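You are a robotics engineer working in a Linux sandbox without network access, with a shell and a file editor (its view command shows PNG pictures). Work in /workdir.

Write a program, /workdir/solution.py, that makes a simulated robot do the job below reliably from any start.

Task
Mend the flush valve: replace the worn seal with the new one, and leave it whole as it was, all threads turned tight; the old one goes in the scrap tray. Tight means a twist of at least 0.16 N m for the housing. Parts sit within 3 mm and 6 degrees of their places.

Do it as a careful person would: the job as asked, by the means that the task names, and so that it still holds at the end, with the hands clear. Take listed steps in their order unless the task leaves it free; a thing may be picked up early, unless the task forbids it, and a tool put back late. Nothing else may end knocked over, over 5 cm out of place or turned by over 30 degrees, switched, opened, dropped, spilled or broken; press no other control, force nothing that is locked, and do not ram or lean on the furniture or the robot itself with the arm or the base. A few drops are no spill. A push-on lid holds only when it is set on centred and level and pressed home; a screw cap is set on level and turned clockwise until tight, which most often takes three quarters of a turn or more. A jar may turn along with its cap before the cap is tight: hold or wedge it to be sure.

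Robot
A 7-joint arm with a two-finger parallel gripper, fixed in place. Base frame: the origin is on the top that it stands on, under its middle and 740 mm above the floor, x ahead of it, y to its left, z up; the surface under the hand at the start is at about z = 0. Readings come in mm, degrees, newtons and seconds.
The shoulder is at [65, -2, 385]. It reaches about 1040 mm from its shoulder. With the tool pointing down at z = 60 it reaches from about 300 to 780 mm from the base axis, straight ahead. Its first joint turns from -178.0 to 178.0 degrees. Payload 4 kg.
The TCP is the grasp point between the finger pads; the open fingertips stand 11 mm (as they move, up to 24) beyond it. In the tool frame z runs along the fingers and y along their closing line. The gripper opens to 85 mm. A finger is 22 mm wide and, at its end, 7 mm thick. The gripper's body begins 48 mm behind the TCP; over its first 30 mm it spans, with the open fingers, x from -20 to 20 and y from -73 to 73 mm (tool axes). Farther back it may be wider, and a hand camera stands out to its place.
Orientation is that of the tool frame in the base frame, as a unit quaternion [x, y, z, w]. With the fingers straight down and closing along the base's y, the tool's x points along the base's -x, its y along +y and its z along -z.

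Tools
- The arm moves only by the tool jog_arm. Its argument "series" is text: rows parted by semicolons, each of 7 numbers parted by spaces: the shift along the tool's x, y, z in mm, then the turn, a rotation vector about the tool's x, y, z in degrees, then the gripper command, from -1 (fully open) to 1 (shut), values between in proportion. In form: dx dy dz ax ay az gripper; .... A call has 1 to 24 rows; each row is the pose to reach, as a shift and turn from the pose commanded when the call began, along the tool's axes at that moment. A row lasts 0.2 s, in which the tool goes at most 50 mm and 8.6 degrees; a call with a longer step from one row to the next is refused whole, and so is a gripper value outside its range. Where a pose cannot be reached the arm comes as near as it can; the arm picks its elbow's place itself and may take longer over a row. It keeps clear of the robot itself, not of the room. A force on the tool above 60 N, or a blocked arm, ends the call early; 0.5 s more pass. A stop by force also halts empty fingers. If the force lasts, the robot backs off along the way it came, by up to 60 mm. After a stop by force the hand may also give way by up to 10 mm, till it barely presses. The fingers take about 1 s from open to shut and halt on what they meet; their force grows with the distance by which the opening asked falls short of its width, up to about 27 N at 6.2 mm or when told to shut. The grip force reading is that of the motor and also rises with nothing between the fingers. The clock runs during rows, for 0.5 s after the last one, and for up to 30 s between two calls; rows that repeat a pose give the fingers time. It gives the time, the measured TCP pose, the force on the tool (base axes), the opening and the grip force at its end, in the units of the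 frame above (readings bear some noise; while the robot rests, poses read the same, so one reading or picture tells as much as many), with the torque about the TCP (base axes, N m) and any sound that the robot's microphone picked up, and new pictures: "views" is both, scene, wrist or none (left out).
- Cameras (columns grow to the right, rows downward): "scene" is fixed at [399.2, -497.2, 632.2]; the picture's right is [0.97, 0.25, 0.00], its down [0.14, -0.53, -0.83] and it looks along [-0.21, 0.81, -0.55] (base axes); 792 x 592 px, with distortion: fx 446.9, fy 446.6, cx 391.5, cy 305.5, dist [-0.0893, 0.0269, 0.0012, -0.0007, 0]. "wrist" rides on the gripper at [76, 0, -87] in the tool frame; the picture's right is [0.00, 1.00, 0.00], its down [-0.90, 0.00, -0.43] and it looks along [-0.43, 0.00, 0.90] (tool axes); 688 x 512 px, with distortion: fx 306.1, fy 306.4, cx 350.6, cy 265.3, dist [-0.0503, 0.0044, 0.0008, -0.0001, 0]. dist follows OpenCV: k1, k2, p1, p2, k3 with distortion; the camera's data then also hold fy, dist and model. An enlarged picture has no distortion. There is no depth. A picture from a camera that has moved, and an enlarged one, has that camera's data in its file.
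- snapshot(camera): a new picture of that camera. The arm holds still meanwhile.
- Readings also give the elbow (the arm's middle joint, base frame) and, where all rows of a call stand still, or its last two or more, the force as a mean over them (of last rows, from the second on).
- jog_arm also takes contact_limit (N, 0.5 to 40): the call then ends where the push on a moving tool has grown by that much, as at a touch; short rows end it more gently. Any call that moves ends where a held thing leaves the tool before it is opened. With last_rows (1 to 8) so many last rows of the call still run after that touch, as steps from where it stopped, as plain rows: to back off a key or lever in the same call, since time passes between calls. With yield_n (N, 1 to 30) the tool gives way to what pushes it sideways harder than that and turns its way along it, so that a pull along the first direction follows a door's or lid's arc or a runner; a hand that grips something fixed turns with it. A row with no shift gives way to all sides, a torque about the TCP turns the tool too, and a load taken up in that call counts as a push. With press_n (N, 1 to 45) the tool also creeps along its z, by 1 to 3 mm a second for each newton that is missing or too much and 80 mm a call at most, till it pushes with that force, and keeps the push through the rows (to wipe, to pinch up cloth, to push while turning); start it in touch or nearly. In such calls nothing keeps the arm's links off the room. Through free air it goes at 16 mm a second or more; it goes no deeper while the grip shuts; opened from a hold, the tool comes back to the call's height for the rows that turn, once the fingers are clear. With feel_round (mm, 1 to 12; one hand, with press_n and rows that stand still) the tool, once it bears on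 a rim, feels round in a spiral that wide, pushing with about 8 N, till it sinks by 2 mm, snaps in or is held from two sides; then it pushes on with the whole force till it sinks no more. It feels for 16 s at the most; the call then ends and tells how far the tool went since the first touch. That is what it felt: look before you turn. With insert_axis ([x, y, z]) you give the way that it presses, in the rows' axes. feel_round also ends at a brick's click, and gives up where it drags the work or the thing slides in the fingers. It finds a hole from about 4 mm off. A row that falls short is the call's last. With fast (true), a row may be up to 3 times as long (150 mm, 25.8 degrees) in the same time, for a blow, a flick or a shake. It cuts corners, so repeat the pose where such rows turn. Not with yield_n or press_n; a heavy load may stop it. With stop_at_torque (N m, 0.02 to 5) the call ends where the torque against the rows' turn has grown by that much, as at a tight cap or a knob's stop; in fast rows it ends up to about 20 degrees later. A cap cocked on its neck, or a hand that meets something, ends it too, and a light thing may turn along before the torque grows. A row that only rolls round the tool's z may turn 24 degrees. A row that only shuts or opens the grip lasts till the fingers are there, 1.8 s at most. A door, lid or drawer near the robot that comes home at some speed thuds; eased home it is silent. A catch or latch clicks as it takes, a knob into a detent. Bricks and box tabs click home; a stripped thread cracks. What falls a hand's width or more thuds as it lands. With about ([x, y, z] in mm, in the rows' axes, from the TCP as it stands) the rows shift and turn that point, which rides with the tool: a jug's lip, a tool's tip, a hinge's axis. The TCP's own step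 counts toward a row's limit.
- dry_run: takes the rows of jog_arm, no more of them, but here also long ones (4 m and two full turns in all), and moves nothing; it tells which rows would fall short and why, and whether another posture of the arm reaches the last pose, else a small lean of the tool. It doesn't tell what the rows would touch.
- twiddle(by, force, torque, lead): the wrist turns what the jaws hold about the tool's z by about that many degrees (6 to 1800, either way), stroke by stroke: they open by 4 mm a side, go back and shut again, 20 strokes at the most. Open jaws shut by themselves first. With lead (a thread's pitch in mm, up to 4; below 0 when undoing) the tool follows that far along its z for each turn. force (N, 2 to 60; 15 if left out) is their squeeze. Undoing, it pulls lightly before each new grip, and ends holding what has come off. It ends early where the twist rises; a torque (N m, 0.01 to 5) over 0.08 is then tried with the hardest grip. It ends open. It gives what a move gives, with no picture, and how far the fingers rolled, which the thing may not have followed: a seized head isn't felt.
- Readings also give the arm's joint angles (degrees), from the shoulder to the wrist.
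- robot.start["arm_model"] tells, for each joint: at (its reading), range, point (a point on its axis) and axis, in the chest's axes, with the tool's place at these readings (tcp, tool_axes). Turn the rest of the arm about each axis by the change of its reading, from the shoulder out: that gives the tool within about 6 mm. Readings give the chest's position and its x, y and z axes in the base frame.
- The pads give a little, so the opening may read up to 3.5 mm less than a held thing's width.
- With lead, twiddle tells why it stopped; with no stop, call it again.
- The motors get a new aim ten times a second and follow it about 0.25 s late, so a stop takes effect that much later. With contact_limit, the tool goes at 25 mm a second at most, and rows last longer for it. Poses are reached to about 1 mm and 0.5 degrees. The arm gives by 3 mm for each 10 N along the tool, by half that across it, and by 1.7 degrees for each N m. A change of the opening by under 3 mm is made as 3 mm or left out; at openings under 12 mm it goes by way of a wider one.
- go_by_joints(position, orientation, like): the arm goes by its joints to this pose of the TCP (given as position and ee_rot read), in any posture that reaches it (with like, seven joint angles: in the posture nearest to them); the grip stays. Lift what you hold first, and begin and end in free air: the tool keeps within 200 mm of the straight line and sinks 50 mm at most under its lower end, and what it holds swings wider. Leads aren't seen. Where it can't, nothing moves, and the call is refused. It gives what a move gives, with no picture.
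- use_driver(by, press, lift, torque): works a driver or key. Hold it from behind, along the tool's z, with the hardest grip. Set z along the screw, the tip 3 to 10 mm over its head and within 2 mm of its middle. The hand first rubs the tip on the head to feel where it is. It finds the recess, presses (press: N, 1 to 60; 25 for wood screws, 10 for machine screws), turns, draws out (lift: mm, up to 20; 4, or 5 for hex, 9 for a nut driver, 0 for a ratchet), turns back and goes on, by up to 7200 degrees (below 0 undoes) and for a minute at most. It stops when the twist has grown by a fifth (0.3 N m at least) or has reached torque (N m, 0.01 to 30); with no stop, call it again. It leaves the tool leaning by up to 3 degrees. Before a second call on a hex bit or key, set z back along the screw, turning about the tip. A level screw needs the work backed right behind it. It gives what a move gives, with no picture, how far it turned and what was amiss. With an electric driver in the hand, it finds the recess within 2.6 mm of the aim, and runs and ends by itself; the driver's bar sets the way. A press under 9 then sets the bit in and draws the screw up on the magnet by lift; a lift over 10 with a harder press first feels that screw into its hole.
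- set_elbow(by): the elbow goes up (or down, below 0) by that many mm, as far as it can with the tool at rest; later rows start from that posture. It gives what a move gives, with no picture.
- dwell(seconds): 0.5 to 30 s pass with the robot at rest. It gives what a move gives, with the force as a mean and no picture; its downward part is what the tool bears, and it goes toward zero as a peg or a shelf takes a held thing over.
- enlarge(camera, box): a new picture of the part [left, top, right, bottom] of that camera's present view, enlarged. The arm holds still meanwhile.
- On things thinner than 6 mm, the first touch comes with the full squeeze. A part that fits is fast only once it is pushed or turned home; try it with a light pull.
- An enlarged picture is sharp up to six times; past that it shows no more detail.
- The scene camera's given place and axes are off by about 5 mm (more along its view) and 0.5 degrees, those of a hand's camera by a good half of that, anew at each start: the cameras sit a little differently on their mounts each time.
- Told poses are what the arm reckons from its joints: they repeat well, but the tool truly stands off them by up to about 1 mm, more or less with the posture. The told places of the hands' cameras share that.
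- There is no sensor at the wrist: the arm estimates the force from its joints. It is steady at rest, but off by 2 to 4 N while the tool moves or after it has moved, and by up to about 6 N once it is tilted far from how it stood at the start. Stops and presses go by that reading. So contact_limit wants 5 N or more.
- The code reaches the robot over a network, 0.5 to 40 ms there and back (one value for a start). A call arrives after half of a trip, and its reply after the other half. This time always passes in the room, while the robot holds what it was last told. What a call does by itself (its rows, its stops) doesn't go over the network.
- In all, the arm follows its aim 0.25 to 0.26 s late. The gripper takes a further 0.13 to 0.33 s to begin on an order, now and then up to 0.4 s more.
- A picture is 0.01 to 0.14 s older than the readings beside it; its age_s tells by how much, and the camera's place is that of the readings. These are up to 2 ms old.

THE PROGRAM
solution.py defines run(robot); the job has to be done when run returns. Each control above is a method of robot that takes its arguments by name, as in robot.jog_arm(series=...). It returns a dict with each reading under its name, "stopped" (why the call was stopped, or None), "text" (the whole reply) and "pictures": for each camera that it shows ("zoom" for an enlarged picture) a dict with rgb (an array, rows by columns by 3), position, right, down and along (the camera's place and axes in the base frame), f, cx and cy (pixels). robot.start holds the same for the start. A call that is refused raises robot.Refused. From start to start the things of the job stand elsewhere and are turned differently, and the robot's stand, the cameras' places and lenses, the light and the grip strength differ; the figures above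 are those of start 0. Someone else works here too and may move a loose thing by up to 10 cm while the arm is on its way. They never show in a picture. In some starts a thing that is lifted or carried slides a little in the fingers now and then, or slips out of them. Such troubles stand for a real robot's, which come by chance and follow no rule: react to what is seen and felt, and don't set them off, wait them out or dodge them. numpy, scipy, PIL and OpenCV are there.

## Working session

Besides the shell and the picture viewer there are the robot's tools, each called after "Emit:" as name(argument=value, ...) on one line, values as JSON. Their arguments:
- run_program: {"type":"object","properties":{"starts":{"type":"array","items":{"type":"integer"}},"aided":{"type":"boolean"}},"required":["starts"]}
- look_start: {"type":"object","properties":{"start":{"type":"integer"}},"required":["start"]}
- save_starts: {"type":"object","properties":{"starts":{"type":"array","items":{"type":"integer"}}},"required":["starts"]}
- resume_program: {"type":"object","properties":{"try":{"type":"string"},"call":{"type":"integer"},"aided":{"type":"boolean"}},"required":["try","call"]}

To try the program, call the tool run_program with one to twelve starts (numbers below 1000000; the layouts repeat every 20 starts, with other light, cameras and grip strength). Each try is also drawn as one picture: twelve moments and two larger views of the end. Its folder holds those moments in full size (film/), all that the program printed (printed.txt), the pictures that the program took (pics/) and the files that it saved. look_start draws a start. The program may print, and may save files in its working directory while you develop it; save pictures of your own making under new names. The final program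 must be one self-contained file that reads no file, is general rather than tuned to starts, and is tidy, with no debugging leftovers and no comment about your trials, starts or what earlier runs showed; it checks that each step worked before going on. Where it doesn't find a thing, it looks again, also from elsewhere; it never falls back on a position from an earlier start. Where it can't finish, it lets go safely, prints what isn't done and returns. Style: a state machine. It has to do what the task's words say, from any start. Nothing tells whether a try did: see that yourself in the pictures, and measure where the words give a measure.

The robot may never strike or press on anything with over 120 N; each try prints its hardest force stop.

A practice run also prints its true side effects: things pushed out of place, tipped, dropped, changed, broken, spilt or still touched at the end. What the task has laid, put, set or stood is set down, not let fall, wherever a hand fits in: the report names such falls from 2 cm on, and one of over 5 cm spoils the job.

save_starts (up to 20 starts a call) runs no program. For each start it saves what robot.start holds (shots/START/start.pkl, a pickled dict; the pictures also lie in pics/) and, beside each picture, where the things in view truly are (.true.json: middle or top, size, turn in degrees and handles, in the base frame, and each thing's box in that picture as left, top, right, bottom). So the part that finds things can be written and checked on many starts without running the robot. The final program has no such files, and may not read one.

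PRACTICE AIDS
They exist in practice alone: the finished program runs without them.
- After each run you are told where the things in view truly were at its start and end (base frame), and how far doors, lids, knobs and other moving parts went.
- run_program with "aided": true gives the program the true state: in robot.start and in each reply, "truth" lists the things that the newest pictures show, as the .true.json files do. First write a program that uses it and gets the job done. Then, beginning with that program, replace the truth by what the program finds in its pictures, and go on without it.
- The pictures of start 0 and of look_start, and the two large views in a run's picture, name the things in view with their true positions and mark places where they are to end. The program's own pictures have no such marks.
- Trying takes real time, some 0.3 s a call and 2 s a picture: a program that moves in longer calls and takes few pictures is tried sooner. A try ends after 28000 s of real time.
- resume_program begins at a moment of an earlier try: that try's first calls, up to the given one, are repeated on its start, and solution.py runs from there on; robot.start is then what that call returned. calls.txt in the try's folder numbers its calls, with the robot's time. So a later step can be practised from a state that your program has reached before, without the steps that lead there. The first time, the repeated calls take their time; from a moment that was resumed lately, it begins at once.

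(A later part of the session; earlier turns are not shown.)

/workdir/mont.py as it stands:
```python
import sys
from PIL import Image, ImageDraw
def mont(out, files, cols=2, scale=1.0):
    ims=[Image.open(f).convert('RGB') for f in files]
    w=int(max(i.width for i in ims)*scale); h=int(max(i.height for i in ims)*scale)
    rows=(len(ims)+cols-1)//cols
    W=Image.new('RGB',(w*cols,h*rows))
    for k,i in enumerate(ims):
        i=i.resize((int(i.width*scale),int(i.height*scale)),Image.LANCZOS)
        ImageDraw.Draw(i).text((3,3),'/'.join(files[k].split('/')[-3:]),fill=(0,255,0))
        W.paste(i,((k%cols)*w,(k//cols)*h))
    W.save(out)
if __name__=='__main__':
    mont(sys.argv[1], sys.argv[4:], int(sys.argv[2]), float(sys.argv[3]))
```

View /workdir/pics/m.png

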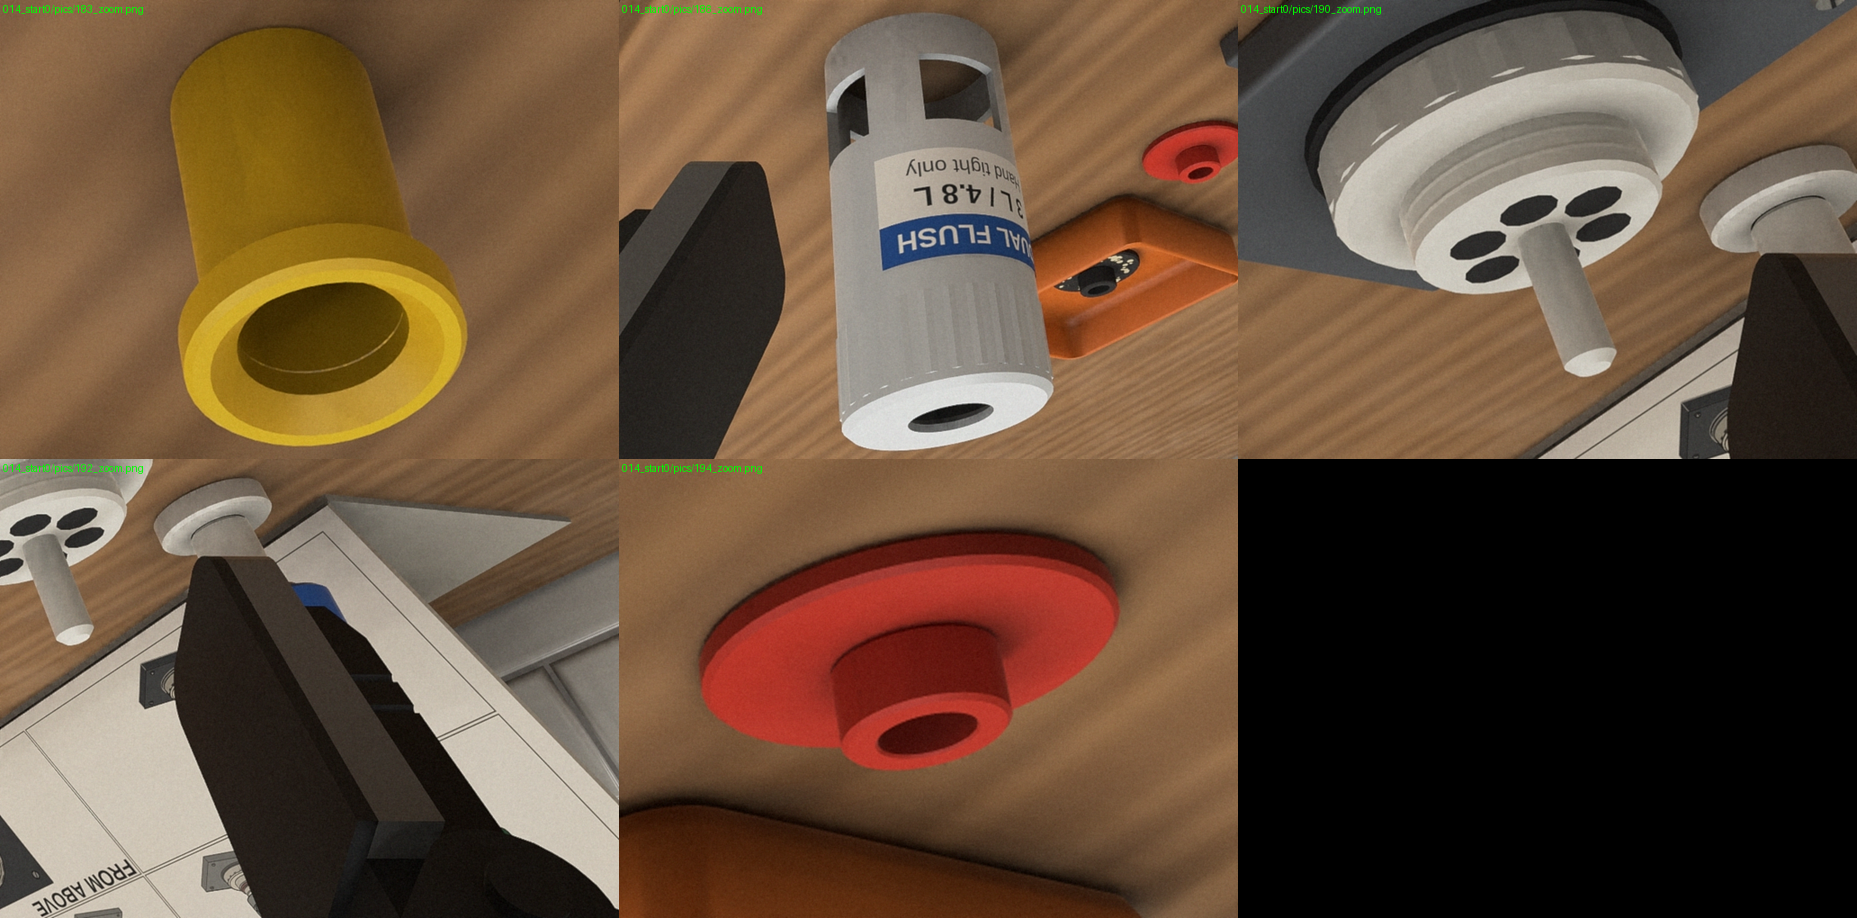

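```bash
cd /workdir; mkdir -p src; cat > src/10_vision.py <<'EOF'
# ---------------------------------------------------------------- pictures

def unit(v):
    return np.asarray(v, float) / np.linalg.norm(v, axis=-1, keepdims=True)


def at(xy, z):
    return np.array([xy[0], xy[1], z], float)


def wood_tint(rgb):
    """Log colour of the bench top: the commonest warm tint in a picture."""
    logs = np.log(cv2.blur(rgb, (5, 5))[::3, ::3].reshape(-1, 3) + DARK_OFFSET)
    u, v = logs[:, 0] - logs[:, 1], logs[:, 2] - logs[:, 1]
    warm = (u - v > 0.38) & (u > 0.12) & (v < -0.15) & (u - v < 1.0)
    return np.median(logs[warm], axis=0) if warm.sum() > 300 else WOOD_TINT


class View:
    """A picture with its camera. Colours are told relative to the bench top."""

    def __init__(self, picture, tint, mount=np.zeros(6)):
        self.rgb = picture["rgb"]
        self.tint = tint
        self.told_position = np.array(picture["position"], float)
        told = np.column_stack([picture["right"], picture["down"], picture["along"]])
        self.told_axes = Rot.from_matrix(told).as_matrix()
        self.focal = np.array([picture["f"], picture.get("fy", picture["f"])], float)
        self.centre = np.array([picture["cx"], picture["cy"]], float)
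        self.dist = np.array(picture.get("dist", np.zeros(5)), float)
        self.size = np.array(self.rgb.shape[1::-1])
        self.signals = {}
        self.remount(mount)

    def remount(self, mount):
        """Corrects the camera by a shift (mm) and a turn (degrees) in its own axes."""
        self.position = self.told_position + self.told_axes @ mount[:3]
        self.axes = self.told_axes @ Rot.from_rotvec(mount[3:], degrees=True).as_matrix()

    def project(self, points):
        local = (np.atleast_2d(points) - self.position) @ self.axes
        x, y = (local[:, :2] / np.maximum(local[:, 2:], 1e-3)).clip(-2.0, 2.0).T
        k1, k2, p1, p2, k3 = self.dist
        r2 = x * x + y * y
        radial = 1 + r2 * (k1 + r2 * (k2 + r2 * k3))
        bent = np.column_stack([x * radial + 2 * p1 * x * y + p2 * (r2 + 2 * x * x),
                                y * radial + p1 * (r2 + 2 * y * y) + 2 * p2 * x * y])
        return bent * self.focal + self.centre

    def on_level(self, pixels, z):
        """Where the rays through these pixels meet the height z."""
        plain = (np.atleast_2d(pixels) - self.centre) / self.focal
        flat = cv2.undistortPoints(plain[:, None], np.eye(3), self.dist)[:, 0]
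        rays = np.column_stack([flat, np.ones(len(flat))]) @ self.axes.T
        reach = (z - self.position[2]) / np.minimum(rays[:, 2], -1e-3)
        return self.position + rays * reach[:, None]

    def shows(self, pixels, margin=1):
        return np.all((pixels >= margin) & (pixels <= self.size - 1 - margin), axis=-1)

    def scale(self, point):
        """Pixels per mm at a point."""
        return self.focal[0] / max((point - self.position) @ self.axes[:, 2], 1.0)

    def signal(self, name):
        """A picture that is positive where the named colour is, and negative elsewhere."""
        if "light" not in self.signals:
            smooth = cv2.GaussianBlur(self.rgb.astype(np.float32), (0, 0), 0.9)
            logs = np.log(smooth + DARK_OFFSET) - self.tint.astype(np.float32)
            self.signals.update(light=logs.mean(axis=2), u=logs[..., 0] - logs[..., 1],
                                v=logs[..., 2] - logs[..., 1])
        if name not in self.signals:
            self.signals[name] = COLOURS[name](*(self.signals[k] for k in ("light", "u", "v")))
        return self.signals[name]

    def sample(self, name, pixels):
        return ndimage.map_coordinates(self.signal(name), [pixels[..., 1], pixels[..., 0]],
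                                       order=1, mode="nearest")

    def blobs(self, name, least=12):
        """The connected patches of a colour, as arrays of pixels, largest first."""
        mask = cv2.morphologyEx((self.signal(name) > 0).astype(np.uint8), cv2.MORPH_CLOSE,
                                np.ones((3, 3), np.uint8))
        count, labels, stats, _ = cv2.connectedComponentsWithStats(mask)
        order = sorted(range(1, count), key=lambda k: -stats[k, cv2.CC_STAT_AREA])[:12]
        return [np.argwhere(labels == k)[:, ::-1].astype(float) for k in order
                if stats[k, cv2.CC_STAT_AREA] >= least]
EOF
cat > dev/util.py <<'EOF'
import json, glob, numpy as np, cv2
from PIL import Image
from scipy import ndimage
from scipy.optimize import least_squares
from scipy.spatial.transform import Rotation as Rot
def load(f):
    p=json.load(open(f.replace('.png','.json'))); p['rgb']=np.array(Image.open(f).convert('RGB')); return p
EOF
cat > dev/meas.py <<'EOF'
# interactive profile measuring: free circles fitted to strongest colour edges
import sys; sys.path.insert(0,'dev')
from util import *
DARK_OFFSET=6.0; WOOD_TINT=np.log([170,125,90.]); COLOURS={}
exec(open('src/10_vision.py').read())
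def circ(c,r,z,a): return np.c_[c[0]+r*np.cos(a),c[1]+r*np.sin(a),c[2]+z+0*a]
def draw(v,c,prof,out,k=2):
    im=cv2.resize(v.rgb,None,fx=k,fy=k,interpolation=cv2.INTER_CUBIC)
    a=np.linspace(0,2*np.pi,90)
    for r,z in prof:
        for q in (v.project(circ(c,r,z,a))+.5)*k-.5: cv2.circle(im,(int(round(q[0])),int(round(q[1]))),1,(0,255,255),-1)
    Image.fromarray(im).save(out)
def fit(v,c,arcs,free,iters=(14,8,5,3,3)):
    """arcs: dict name->(r,z,a0,a1) angles relative to direction toward camera; free: list of (name,0|1)"""
    lg=np.log(cv2.GaussianBlur(v.rgb.astype(np.float32),(0,0),1.2)+8)
    arcs={k:list(x) for k,x in arcs.items()}; c=np.array(c,float)
    for it,w in enumerate(iters):
        d=v.position-c; a0=np.arctan2(d[1],d[0]); obs=[]
        for n,(r,z,b0,b1) in arcs.items():
            a=a0+np.radians(np.linspace(b0,b1,50)); q=v.project(circ(c,r,z,a)); t=v.project(circ(c,r,z,a+.01))-q
            nn=unit(np.c_[t[:,1],-t[:,0]]); s=np.arange(-w,w+.01,.25); P=q[:,None]+nn[:,None]*s[None,:,None]
            g=np.sqrt(sum(np.gradient(ndimage.map_coordinates(lg[...,k],[P[...,1],P[...,0]],order=3,mode='nearest'),axis=1)**2 for k in range(3)))
            j=g.argmax(1); ok=v.shows(q,5)&(j>0)&(j<len(s)-1)
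            obs.append((n,a[ok],nn[ok],(q+nn*s[j][:,None])[ok]))
        fr=free if it>0 else []
        def res(x):
            A={k:list(y) for k,y in arcs.items()}
            for i,(n,j) in enumerate(fr): A[n][j]+=x[3+i]
            return np.concatenate([((v.project(circ(c+x[:3],A[n][0],A[n][1],a))-e)*nn).sum(1) for n,a,nn,e in obs]+[x*0.05])
        s=least_squares(res,np.zeros(3+len(fr)),loss='cauchy',f_scale=max(.5,w/4)); c+=s.x[:3]
        for i,(n,j) in enumerate(fr): arcs[n][j]+=s.x[3+i]
    print('centre',c.round(2),'med',np.median(abs(s.fun)).round(2),{k:np.round(x[:2],2).tolist() for k,x in arcs.items()})
    return c,[x[:2] for x in arcs.values()]
def crop(files,out):
    ims=[Image.open(f) for f in files]; W=Image.new('RGB',(sum(i.width for i in ims),max(i.height for i in ims))); x=0
    for i in ims: W.paste(i,(x,0)); x+=i.width
    W.save(out)
EOF
cat > dev/m1.py <<'EOF'
exec(open('dev/meas.py').read())
V=lambda f:View(load(f),WOOD_TINT)
v=V('runs/014_start0/pics/183_zoom.png'); draw(v,[400,-80,0],[(15,0),(19,43),(19,49),(18,50),(15.5,50),(12,46)],'pics/a.png',1)
v=V('runs/014_start0/pics/190_zoom.png'); draw(v,[400,105,0],[(45,14),(43,16),(43,28),(41,30),(25,41),(24,42),(5,68.5),(3.5,70)],'pics/b.png',1)
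v=V('runs/014_start0/pics/194_zoom.png'); draw(v,[538,97.5,0],[(23.5,0),(23.5,3),(22.5,4),(9.5,4),(9,13),(6,13)],'pics/c.png',1)
crop(['pics/a.png','pics/b.png','pics/c.png'],'pics/m.png')
EOF
python3 dev/m1.py
```

```text
(no output)
```

View /workdir/pics/m.png

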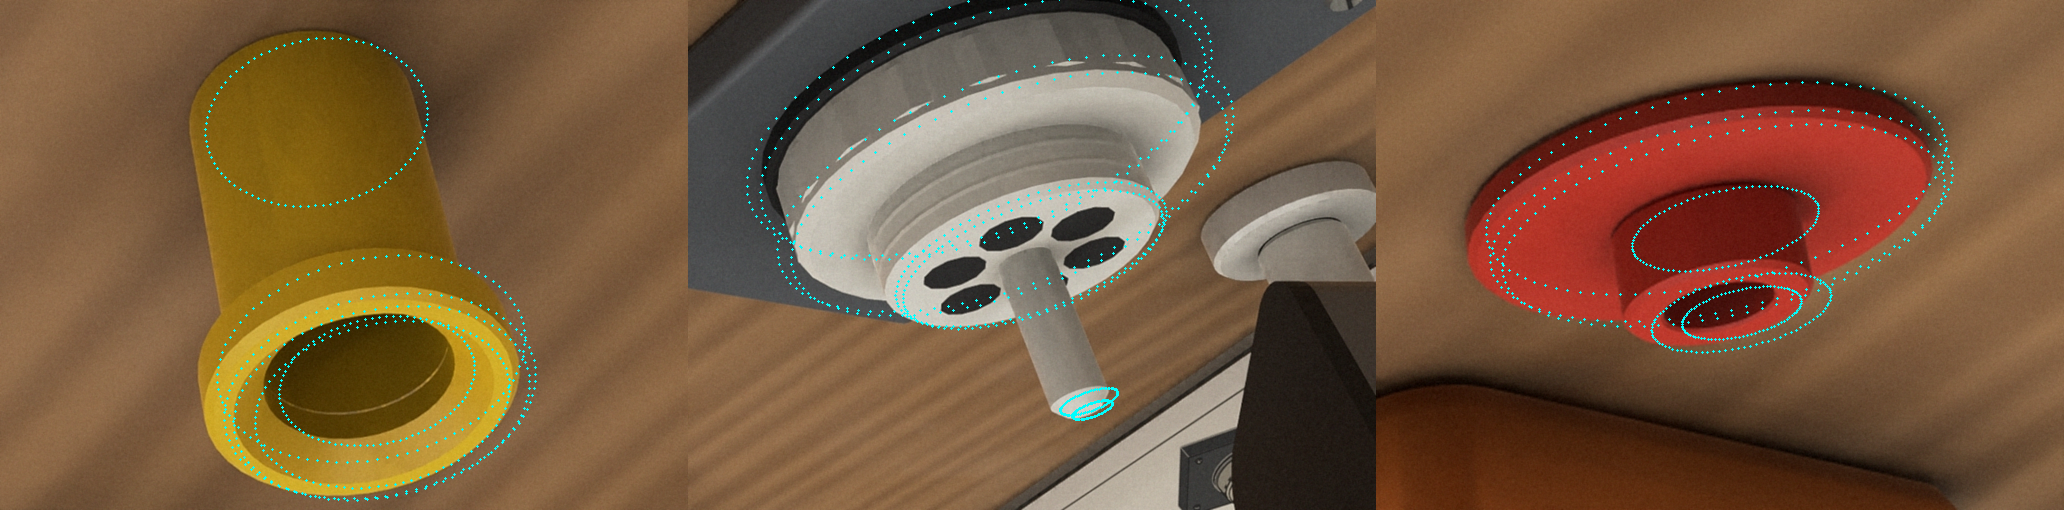

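```bash
cd /workdir; cat > dev/m1.py <<'EOF'
exec(open('dev/meas.py').read())
V=lambda f:View(load(f),WOOD_TINT)
def sh(v,c,du,dv): c=np.array(c,float); return c+(v.axes[:,0]*du+v.axes[:,1]*dv)/v.scale(c)
v=V('runs/014_start0/pics/183_zoom.png')
c,p=fit(v,sh(v,[400,-80,0],-14,-5),dict(foot=(15,0,-80,80),rimlo=(19,42,-70,70),rimhi=(19,48.5,-80,80),top=(17.7,50,120,240),top2=(17.7,50,-60,60),fun=(15.5,50,-180,180),bore=(12,46,-180,180)),[('foot',0),('rimlo',1),('rimhi',1),('top',0),('top2',0),('fun',0),('bore',0),('bore',1)],(10,8,5,3,3))
draw(v,c,p,'pics/a.png',1)
v=V('runs/014_start0/pics/190_zoom.png')
c,p=fit(v,sh(v,[400,105,0],-8,-2),dict(g0=(42.5,12,-80,80),g1=(40,15,-60,60),r0=(38,30,-80,80),r1=(38,30,-130,-100),r2=(38,30,100,130),t=(24.5,42,-70,70),t2=(24.5,42,130,230),pin=(5.2,68,-70,70),pin2=(3.5,70,130,230)),[('g0',0),('g0',1),('g1',0),('g1',1),('r0',0),('r1',0),('r2',0),('t',0),('t2',0),('pin',0),('pin',1),('pin2',1)],(8,8,5,3,3))
draw(v,c,p,'pics/b.png',1)
v=V('runs/014_start0/pics/194_zoom.png')
c,p=fit(v,sh(v,[538,97.5,0],-19,-2),dict(b=(23.5,0,-80,80),m=(23.5,3,-80,80),t=(22.6,4,-70,70),t2=(22.6,4,120,150),t3=(22.6,4,-150,-120),hb=(9.5,4,-70,70),ht=(9.5,12.3,-70,70),hf=(8.8,13,130,230),hole=(6,13,-180,180)),[('m',1),('t',0),('t2',0),('t3',0),('hb',0),('ht',1),('hf',0),('hole',0)],(8,5,4,3,3))
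draw(v,c,p,'pics/c.png',1)
v=V('runs/008_start0/pics/166_zoom.png')
c,p=fit(v,sh(v,[538,97.2,0],-18,-8),dict(b=(23.5,0,-30,30),t=(22.6,4,-70,70),t2=(23.5,3,160,200),ht=(9.5,12.3,-50,50),hf=(8.8,13,130,230),hole=(6,13,-180,180)),[('t',0),('hf',0),('hole',0)],(16,8,4,3,3))
draw(v,c,p,'pics/d.png',1)
crop(['pics/a.png','pics/b.png'],'pics/e.png');crop(['pics/c.png','pics/d.png'],'pics/f.png')
EOF
python3 dev/m1.py; python3 mont.py pics/m.png 1 1 pics/e.png pics/f.png
```

```text
centre [399.65 -83.04   0.45] med 0.26 {'foot': [14.81, 0.0], 'rimlo': [19.0, 42.92], 'rimhi': [19.0, 48.91], 'top': [18.04, 50.0], 'top2': [17.98, 50.0], 'fun': [15.61, 50.0], 'bore': [11.54, 45.93]}
centre [410.96 120.37 -10.36] med 0.19 {'g0': [44.1, 10.75], 'g1': [43.06, 14.15], 'r0': [42.62, 30.0], 'r1': [39.91, 30.0], 'r2': [39.36, 30.0], 't': [27.25, 42.0], 't2': [29.22, 42.0], 'pin': [5.52, 71.86], 'pin2': [3.5, 73.93]}
centre [538.92  95.59  -0.86] med 0.25 {'b': [23.5, 0.0], 'm': [23.5, 3.01], 't': [22.86, 4.0], 't2': [22.35, 4.0], 't3': [22.61, 4.0], 'hb': [9.4, 4.0], 'ht': [9.5, 12.27], 'hf': [8.8, 13.0], 'hole': [5.75, 13.0]}
centre [537.88  95.25   1.27] med 0.49 {'b': [23.5, 0.0], 't': [22.9, 4.0], 't2': [23.5, 3.0], 'ht': [9.5, 12.3], 'hf': [8.96, 13.0], 'hole': [5.75, 13.0]}
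```

View /workdir/pics/m.png

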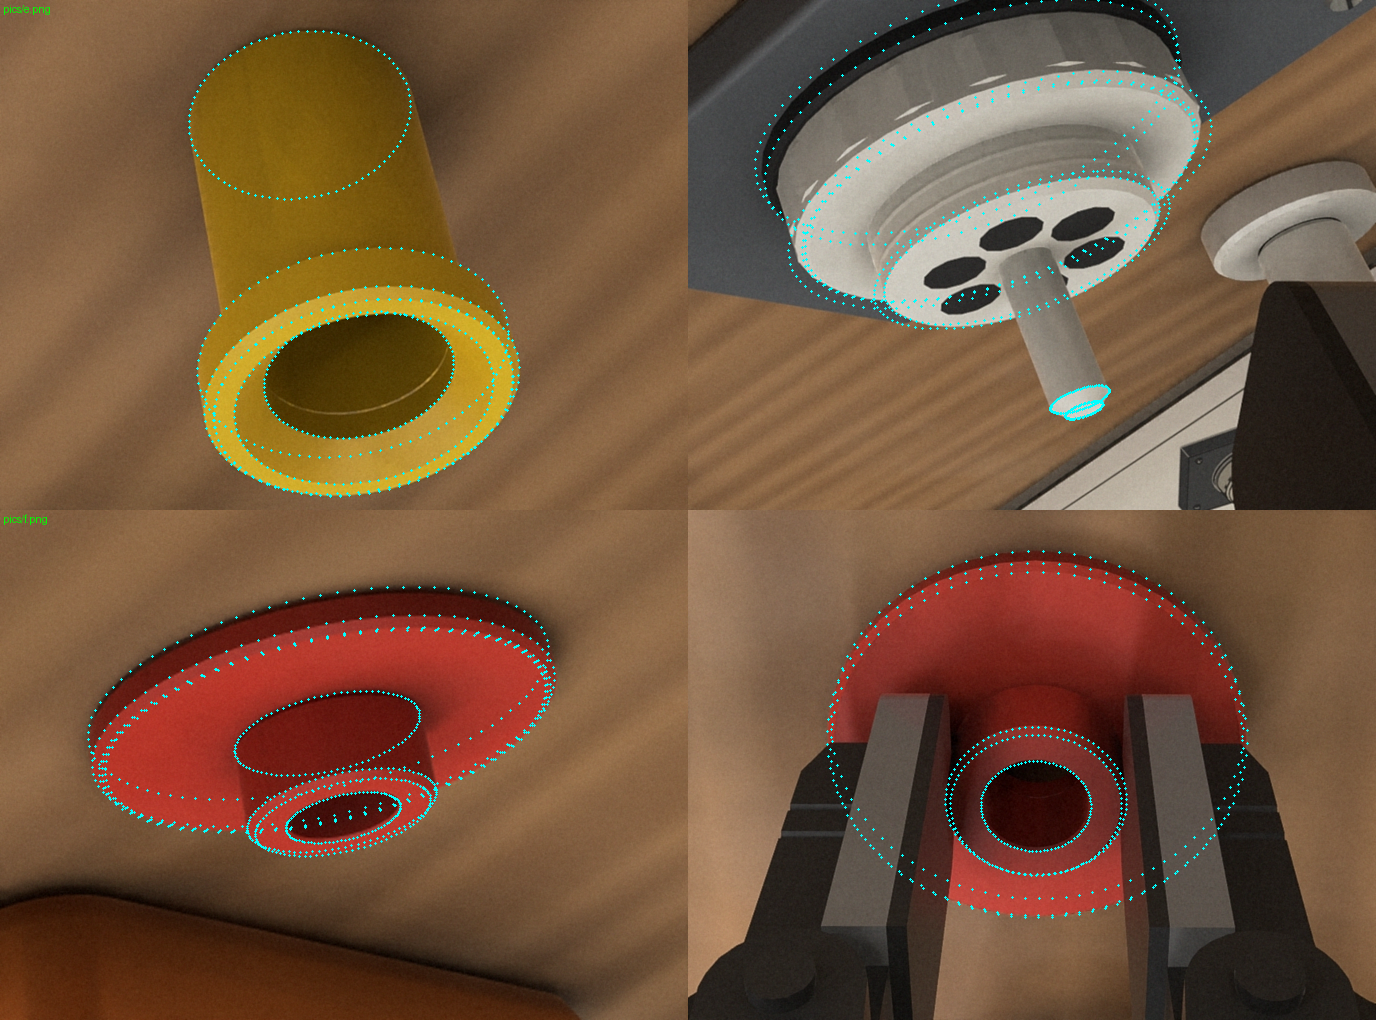

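```bash
cd /workdir && ls && ls runs src dev && cat src/10_vision.py && cat dev/xlib.py && cat mk.sh pr.sh
```

```text
dev
mk.sh
mont.py
pics
pr.sh
runs
shots
solution.py
src
start0
dev:
col.py
m1.py
meas.py
util.py
xlib.py

runs:
002_start0
003_start0
004_start0
005_start0
006_start0
007_start0
008_start0
009_start0
010_start0
011_start0
012_start0
013_start0
014_start0

src:
10_vision.py
# ---------------------------------------------------------------- pictures

def unit(v):
    return np.asarray(v, float) / np.linalg.norm(v, axis=-1, keepdims=True)


def at(xy, z):
    return np.array([xy[0], xy[1], z], float)


def wood_tint(rgb):
    """Log colour of the bench top: the commonest warm tint in a picture."""
    logs = np.log(cv2.blur(rgb, (5, 5))[::3, ::3].reshape(-1, 3) + DARK_OFFSET)
    u, v = logs[:, 0] - logs[:, 1], logs[:, 2] - logs[:, 1]
    warm = (u - v > 0.38) & (u > 0.12) & (v < -0.15) & (u - v < 1.0)
    return np.median(logs[warm], axis=0) if warm.sum() > 300 else WOOD_TINT


class View:
    """A picture with its camera. Colours are told relative to the bench top."""

    def __init__(self, picture, tint, mount=np.zeros(6)):
        self.rgb = picture["rgb"]
        self.tint = tint
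        self.told_position = np.array(picture["position"], float)
        told = np.column_stack([picture["right"], picture["down"], picture["along"]])
        self.told_axes = Rot.from_matrix(told).as_matrix()
        self.focal = np.array([picture["f"], picture.get("fy", picture["f"])], float)
        self.centre = np.array([picture["cx"], picture["cy"]], float)
        self.dist = np.array(picture.get("dist", np.zeros(5)), float)
        self.size = np.array(self.rgb.shape[1::-1])
        self.signals = {}
        self.remount(mount)

    def remount(self, mount):
        """Corrects the camera by a shift (mm) and a turn (degrees) in its own axes."""
        self.position = self.told_position + self.told_axes @ mount[:3]
        self.axes = self.told_axes @ Rot.from_rotvec(mount[3:], degrees=True).as_matrix()

    def project(self, points):
        local = (np.atleast_2d(points) - self.position) @ self.axes
        x, y = (local[:, :2] / np.maximum(local[:, 2:], 1e-3)).clip(-2.0, 2.0).T
        k1, k2, p1, p2, k3 = self.dist
        r2 = x * x + y * y
        radial = 1 + r2 * (k1 + r2 * (k2 + r2 * k3))
        bent = np.column_stack([x * radial + 2 * p1 * x * y + p2 * (r2 + 2 * x * x),
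                                y * radial + p1 * (r2 + 2 * y * y) + 2 * p2 * x * y])
        return bent * self.focal + self.centre

    def on_level(self, pixels, z):
        """Where the rays through these pixels meet the height z."""
        plain = (np.atleast_2d(pixels) - self.centre) / self.focal
        flat = cv2.undistortPoints(plain[:, None], np.eye(3), self.dist)[:, 0]
        rays = np.column_stack([flat, np.ones(len(flat))]) @ self.axes.T
        reach = (z - self.position[2]) / np.minimum(rays[:, 2], -1e-3)
        return self.position + rays * reach[:, None]

    def shows(self, pixels, margin=1):
        return np.all((pixels >= margin) & (pixels <= self.size - 1 - margin), axis=-1)

    def scale(self, point):
        """Pixels per mm at a point."""
        return self.focal[0] / max((point - self.position) @ self.axes[:, 2], 1.0)

    def signal(self, name):
        """A picture that is positive where the named colour is, and negative elsewhere."""
        if "light" not in self.signals:
            smooth = cv2.GaussianBlur(self.rgb.astype(np.float32), (0, 0), 0.9)
            logs = np.log(smooth + DARK_OFFSET) - self.tint.astype(np.float32)
            self.signals.update(light=logs.mean(axis=2), u=logs[..., 0] - logs[..., 1],
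                                v=logs[..., 2] - logs[..., 1])
        if name not in self.signals:
            self.signals[name] = COLOURS[name](*(self.signals[k] for k in ("light", "u", "v")))
        return self.signals[name]

    def sample(self, name, pixels):
        return ndimage.map_coordinates(self.signal(name), [pixels[..., 1], pixels[..., 0]],
                                       order=1, mode="nearest")

    def blobs(self, name, least=12):
        """The connected patches of a colour, as arrays of pixels, largest first."""
        mask = cv2.morphologyEx((self.signal(name) > 0).astype(np.uint8), cv2.MORPH_CLOSE,
                                np.ones((3, 3), np.uint8))
        count, labels, stats, _ = cv2.connectedComponentsWithStats(mask)
        order = sorted(range(1, count), key=lambda k: -stats[k, cv2.CC_STAT_AREA])[:12]
        return [np.argwhere(labels == k)[:, ::-1].astype(float) for k in order
                if stats[k, cv2.CC_STAT_AREA] >= least]
import numpy as np, cv2, pickle
from scipy.spatial.transform import Rotation as Rot

def down(yaw, lean=0.0):
    """tool pointing down; yaw 0: tool x along base -x"""
    return Rot.from_euler('z', yaw, degrees=True) * Rot.from_quat([0,1,0,0]) * Rot.from_euler('y', lean, degrees=True)

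class Arm:
    def __init__(s, robot, grip=-1):
        s.r=robot; s.last=robot.start; s.g=grip
        s.sync()
    def sync(s):
        s.p=np.array(s.last['position'],float); s.R=Rot.from_quat(s.last['ee_rot'])
    def show(s,tag):
        l=s.last
        R=Rot.from_quat(l['ee_rot'])
        print(f"[{tag}] t={l['time']} p={l['position']} err={np.round(np.array(l['position'])-s.p,1)} rerr={np.round((R*s.R.inv()).as_rotvec(degrees=True),2)} F={l['contact_force']} T={l['wrist_torque']} w={l['grip_width']} gf={l['grip_force']} stop={(l['stopped'] or '')[:60]}")
        known=('time','position','ee_rot','contact_force','wrist_torque','grip_width','grip_force','joint angles','elbow','chest position','chest axes','joints allow','stopped','mean force')
        for line in l['text'].split('\n'):
            if not line.startswith(known): print('      >',line)
    def rows(s, poses, tag='', **kw):
        out=[]
        for p,R,g in poses:
            d=s.R.inv().apply(p-s.p); a=(s.R.inv()*R).as_rotvec(degrees=True)
            out.append(' '.join(f'{v:.3f}' for v in [*d,*a,g]))
        s.last=s.r.jog_arm(series=';'.join(out),**kw)
        s.p,s.R,s.g=poses[-1]
        s.show(tag)
        if s.last['stopped'] or 'press_n' in kw or 'yield_n' in kw: s.sync()
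        return s.last
    def move(s,p=None,R=None,step=40,astep=8,tag='move',hold=0,**kw):
        p=s.p if p is None else np.array(p,float); R=s.R if R is None else R
        rv=(s.R.inv()*R).as_rotvec(degrees=True)
        n=int(max(1,np.ceil(np.linalg.norm(p-s.p)/step),np.ceil(np.linalg.norm(rv)/astep)))
        P=[(s.p+(p-s.p)*k/n, s.R*Rot.from_rotvec(rv*k/n,degrees=True), s.g) for k in range(1,n+1)]
        P+= [P[-1]]*hold
        while P:
            r=s.rows(P[:24],tag,**kw); P=P[24:]
            if r['stopped']: break
        return r
    def width(s,w,n=1,**kw):
        g=float(np.clip(1-2*w/85,-1,1))
        return s.rows([(s.p,s.R,g)]*n,f'width {w}',**kw)
    def call(s,name,**kw):
        s.last=getattr(s.r,name)(**kw); s.show(name); s.sync(); return s.last
    def snap(s,c='wrist'):
        r=s.r.snapshot(camera=c)
        s.truth(r)
        return r
    def zoom(s,c,box):
        r=s.r.enlarge(camera=c,box=list(box))
        s.truth(r)
        return r

    def truth(s,r):
        if 'truth' in r: print('   truth',' | '.join(f"{t['name']} {t.get('centre')} {t.get('yaw')} {t.get('tilt')}" for t in r['truth'] if not t['name'].startswith(('scrap','leaf'))))

    def tr(s,name):
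        r=s.r.snapshot(camera='scene')
        print('      TRUTH',[(t['name'],t.get('centre'),t.get('yaw'),t.get('tilt')) for t in r['truth'] if name in t['name']])
#!/bin/bash
cat dev/xlib.py - > solution.py
#!/bin/bash
d=${1:-$(ls -d runs/* | sort | tail -1)}
cat $d/printed.txt | grep -v -e truth | sed -e 's/T=\[[^]]*\]//' -e 's/rerr=\[[^]]*\]//' -e 's/ err=\[[^]]*\]//' | cut -c1-${2:-150}
```

```bash
cd /workdir && cat dev/util.py dev/meas.py && cat mont.py && cat solution.py | tail -60 && ls shots/0 shots/0/pics && cat shots/0/pics/*scene*.true.json | head -80
```

```text
import json, glob, numpy as np, cv2
from PIL import Image
from scipy import ndimage
from scipy.optimize import least_squares
from scipy.spatial.transform import Rotation as Rot
def load(f):
    p=json.load(open(f.replace('.png','.json'))); p['rgb']=np.array(Image.open(f).convert('RGB')); return p
# interactive profile measuring: free circles fitted to strongest colour edges
import sys; sys.path.insert(0,'dev')
from util import *
DARK_OFFSET=6.0; WOOD_TINT=np.log([170,125,90.]); COLOURS={}
exec(open('src/10_vision.py').read())
def circ(c,r,z,a): return np.c_[c[0]+r*np.cos(a),c[1]+r*np.sin(a),c[2]+z+0*a]
def draw(v,c,prof,out,k=2):
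    im=cv2.resize(v.rgb,None,fx=k,fy=k,interpolation=cv2.INTER_CUBIC)
    a=np.linspace(0,2*np.pi,90)
    for r,z in prof:
        for q in (v.project(circ(c,r,z,a))+.5)*k-.5: cv2.circle(im,(int(round(q[0])),int(round(q[1]))),1,(0,255,255),-1)
    Image.fromarray(im).save(out)
def fit(v,c,arcs,free,iters=(14,8,5,3,3)):
    """arcs: dict name->(r,z,a0,a1) angles relative to direction toward camera; free: list of (name,0|1)"""
    lg=np.log(cv2.GaussianBlur(v.rgb.astype(np.float32),(0,0),1.2)+8)
    arcs={k:list(x) for k,x in arcs.items()}; c=np.array(c,float)
    for it,w in enumerate(iters):
        d=v.position-c; a0=np.arctan2(d[1],d[0]); obs=[]
        for n,(r,z,b0,b1) in arcs.items():
            a=a0+np.radians(np.linspace(b0,b1,50)); q=v.project(circ(c,r,z,a)); t=v.project(circ(c,r,z,a+.01))-q
            nn=unit(np.c_[t[:,1],-t[:,0]]); s=np.arange(-w,w+.01,.25); P=q[:,None]+nn[:,None]*s[None,:,None]
            g=np.sqrt(sum(np.gradient(ndimage.map_coordinates(lg[...,k],[P[...,1],P[...,0]],order=3,mode='nearest'),axis=1)**2 for k in range(3)))
            j=g.argmax(1); ok=v.shows(q,5)&(j>0)&(j<len(s)-1)
            obs.append((n,a[ok],nn[ok],(q+nn*s[j][:,None])[ok]))
        fr=free if it>0 else []
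        def res(x):
            A={k:list(y) for k,y in arcs.items()}
            for i,(n,j) in enumerate(fr): A[n][j]+=x[3+i]
            return np.concatenate([((v.project(circ(c+x[:3],A[n][0],A[n][1],a))-e)*nn).sum(1) for n,a,nn,e in obs]+[x*0.05])
        s=least_squares(res,np.zeros(3+len(fr)),loss='cauchy',f_scale=max(.5,w/4)); c+=s.x[:3]
        for i,(n,j) in enumerate(fr): arcs[n][j]+=s.x[3+i]
    print('centre',c.round(2),'med',np.median(abs(s.fun)).round(2),{k:np.round(x[:2],2).tolist() for k,x in arcs.items()})
    return c,[x[:2] for x in arcs.values()]
def crop(files,out):
    ims=[Image.open(f) for f in files]; W=Image.new('RGB',(sum(i.width for i in ims),max(i.height for i in ims))); x=0
    for i in ims: W.paste(i,(x,0)); x+=i.width
    W.save(out)
import sys
from PIL import Image, ImageDraw
def mont(out, files, cols=2, scale=1.0):
    ims=[Image.open(f).convert('RGB') for f in files]
    w=int(max(i.width for i in ims)*scale); h=int(max(i.height for i in ims)*scale)
    rows=(len(ims)+cols-1)//cols
    W=Image.new('RGB',(w*cols,h*rows))
    for k,i in enumerate(ims):
        i=i.resize((int(i.width*scale),int(i.height*scale)),Image.LANCZOS)
        ImageDraw.Draw(i).text((3,3),'/'.join(files[k].split('/')[-3:]),fill=(0,255,0))
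        W.paste(i,((k%cols)*w,(k//cols)*h))
    W.save(out)
if __name__=='__main__':
    mont(sys.argv[1], sys.argv[4:], int(sys.argv[2]), float(sys.argv[3]))
        s.last=s.r.jog_arm(series=';'.join(out),**kw)
        s.p,s.R,s.g=poses[-1]
        s.show(tag)
        if s.last['stopped'] or 'press_n' in kw or 'yield_n' in kw: s.sync()
        return s.last
    def move(s,p=None,R=None,step=40,astep=8,tag='move',hold=0,**kw):
        p=s.p if p is None else np.array(p,float); R=s.R if R is None else R
        rv=(s.R.inv()*R).as_rotvec(degrees=True)
        n=int(max(1,np.ceil(np.linalg.norm(p-s.p)/step),np.ceil(np.linalg.norm(rv)/astep)))
        P=[(s.p+(p-s.p)*k/n, s.R*Rot.from_rotvec(rv*k/n,degrees=True), s.g) for k in range(1,n+1)]
        P+= [P[-1]]*hold
        while P:
            r=s.rows(P[:24],tag,**kw); P=P[24:]
            if r['stopped']: break
        return r
    def width(s,w,n=1,**kw):
        g=float(np.clip(1-2*w/85,-1,1))
        return s.rows([(s.p,s.R,g)]*n,f'width {w}',**kw)
    def call(s,name,**kw):
        s.last=getattr(s.r,name)(**kw); s.show(name); s.sync(); return s.last
    def snap(s,c='wrist'):
        r=s.r.snapshot(camera=c)
        s.truth(r)
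        return r
    def zoom(s,c,box):
        r=s.r.enlarge(camera=c,box=list(box))
        s.truth(r)
        return r

    def truth(s,r):
        if 'truth' in r: print('   truth',' | '.join(f"{t['name']} {t.get('centre')} {t.get('yaw')} {t.get('tilt')}" for t in r['truth'] if not t['name'].startswith(('scrap','leaf'))))

    def tr(s,name):
        r=s.r.snapshot(camera='scene')
        print('      TRUTH',[(t['name'],t.get('centre'),t.get('yaw'),t.get('tilt')) for t in r['truth'] if name in t['name']])
def run(robot):
    a=Arm(robot,1-2*36/85)
    N=np.array([538,97,0.])
    a.move(N+[0,0,100],down(0)); a.move(N+[0,0,40]); a.width(24)
    a.move(N+[0,0,20],contact_limit=6)
    z=a.last['position'][2]
    a.move(N+[0,0,z+0.8],hold=2)
    for w in (18,17.5,17,16.5,16,15,14):
        a.width(24); a.width(w,2)
    a.width(30)
    a.move(N+[0,0,100],hold=2)
    for d in ([.3,0,0],[.3,0,0],[.3,0,0],[-.3,0,0],[-.3,0,0],[0,.3,0],[0,.3,0],[0,-.5,0],[0,0,-3],[0,0,-3],[0,0,-3],[0,0,0]):
        a.move(a.p+d,hold=1)
    a.width(85)
    a.move([470,-100,280]); R=down(90,-64.5)
    print(R.apply([0,0,1]))
    a.move([470,-200,280],R)
    def shot(P,half):
        p=robot.snapshot(camera='wrist')['pictures']['wrist']
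        d=np.array(P)-p['position']; zc=d@p['along']
        u=p['f']*(d@p['right'])/zc+p['cx']; v=p['f']*(d@p['down'])/zc+p['cy']; h=half*p['f']/zc
        robot.enlarge(camera='wrist',box=[int(u-h*1.34),int(v-h),int(u+h*1.34),int(v+h)])
    a.move([400,-200,85],hold=2); shot([400,-80,25],32)
    a.move([521,-200,110],hold=2); shot([521,-50,60],70)
    a.move([470,-200,90]);a.move([465,-125,90],hold=2); shot([400,105,40],45); shot([410,240,69],75); shot([538,97,7],25)
shots/0:
pics
start.pkl

shots/0/pics:
000_scene.json
000_scene.png
000_scene.true.json
000_wrist.json
000_wrist.png
000_wrist.true.json
{"time_s": 0.0, "things": [{"name": "new seal", "centre": [538.0, 97.0, 7.0], "size": [47.0, 47.0, 13.0], "yaw": -89.0, "tilt": 0, "foot_top_z": [0.0, 13.0], "box": [538, 426, 566, 448]}, {"name": "piston", "centre": [400.0, 105.0, 115.0], "size": [42.0, 42.0, 138.0], "yaw": 0.0, "tilt": 0, "foot_top_z": [46.0, 184.0], "box": [468, 338, 489, 411]}, {"name": "overflow sleeve", "centre": [400.0, 105.0, 174.0], "size": [38.0, 38.0, 50.0], "yaw": 0.0, "tilt": 0, "foot_top_z": [149.0, 199.0], "box": [475, 327, 499, 364]}, {"name": "housing", "centre": [400.0, 105.0, 90.0], "size": [58.0, 58.0, 119.0], "yaw": 0.0, "tilt": 0, "foot_top_z": [30.0, 149.0], "box": [460, 348, 502, 422]}, {"name": "worn seal", "centre": [400.0, 105.0, 49.0], "size": [47.0, 47.0, 13.0], "yaw": 0.0, "tilt": 0, "foot_top_z": [42.0, 55.0], "box": [468, 407, 484, 414]}, {"name": "scrap", "top": [648.0, 123.0, 4.0], "size": [114.0, 94.0], "yaw": 166.0}]}
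```

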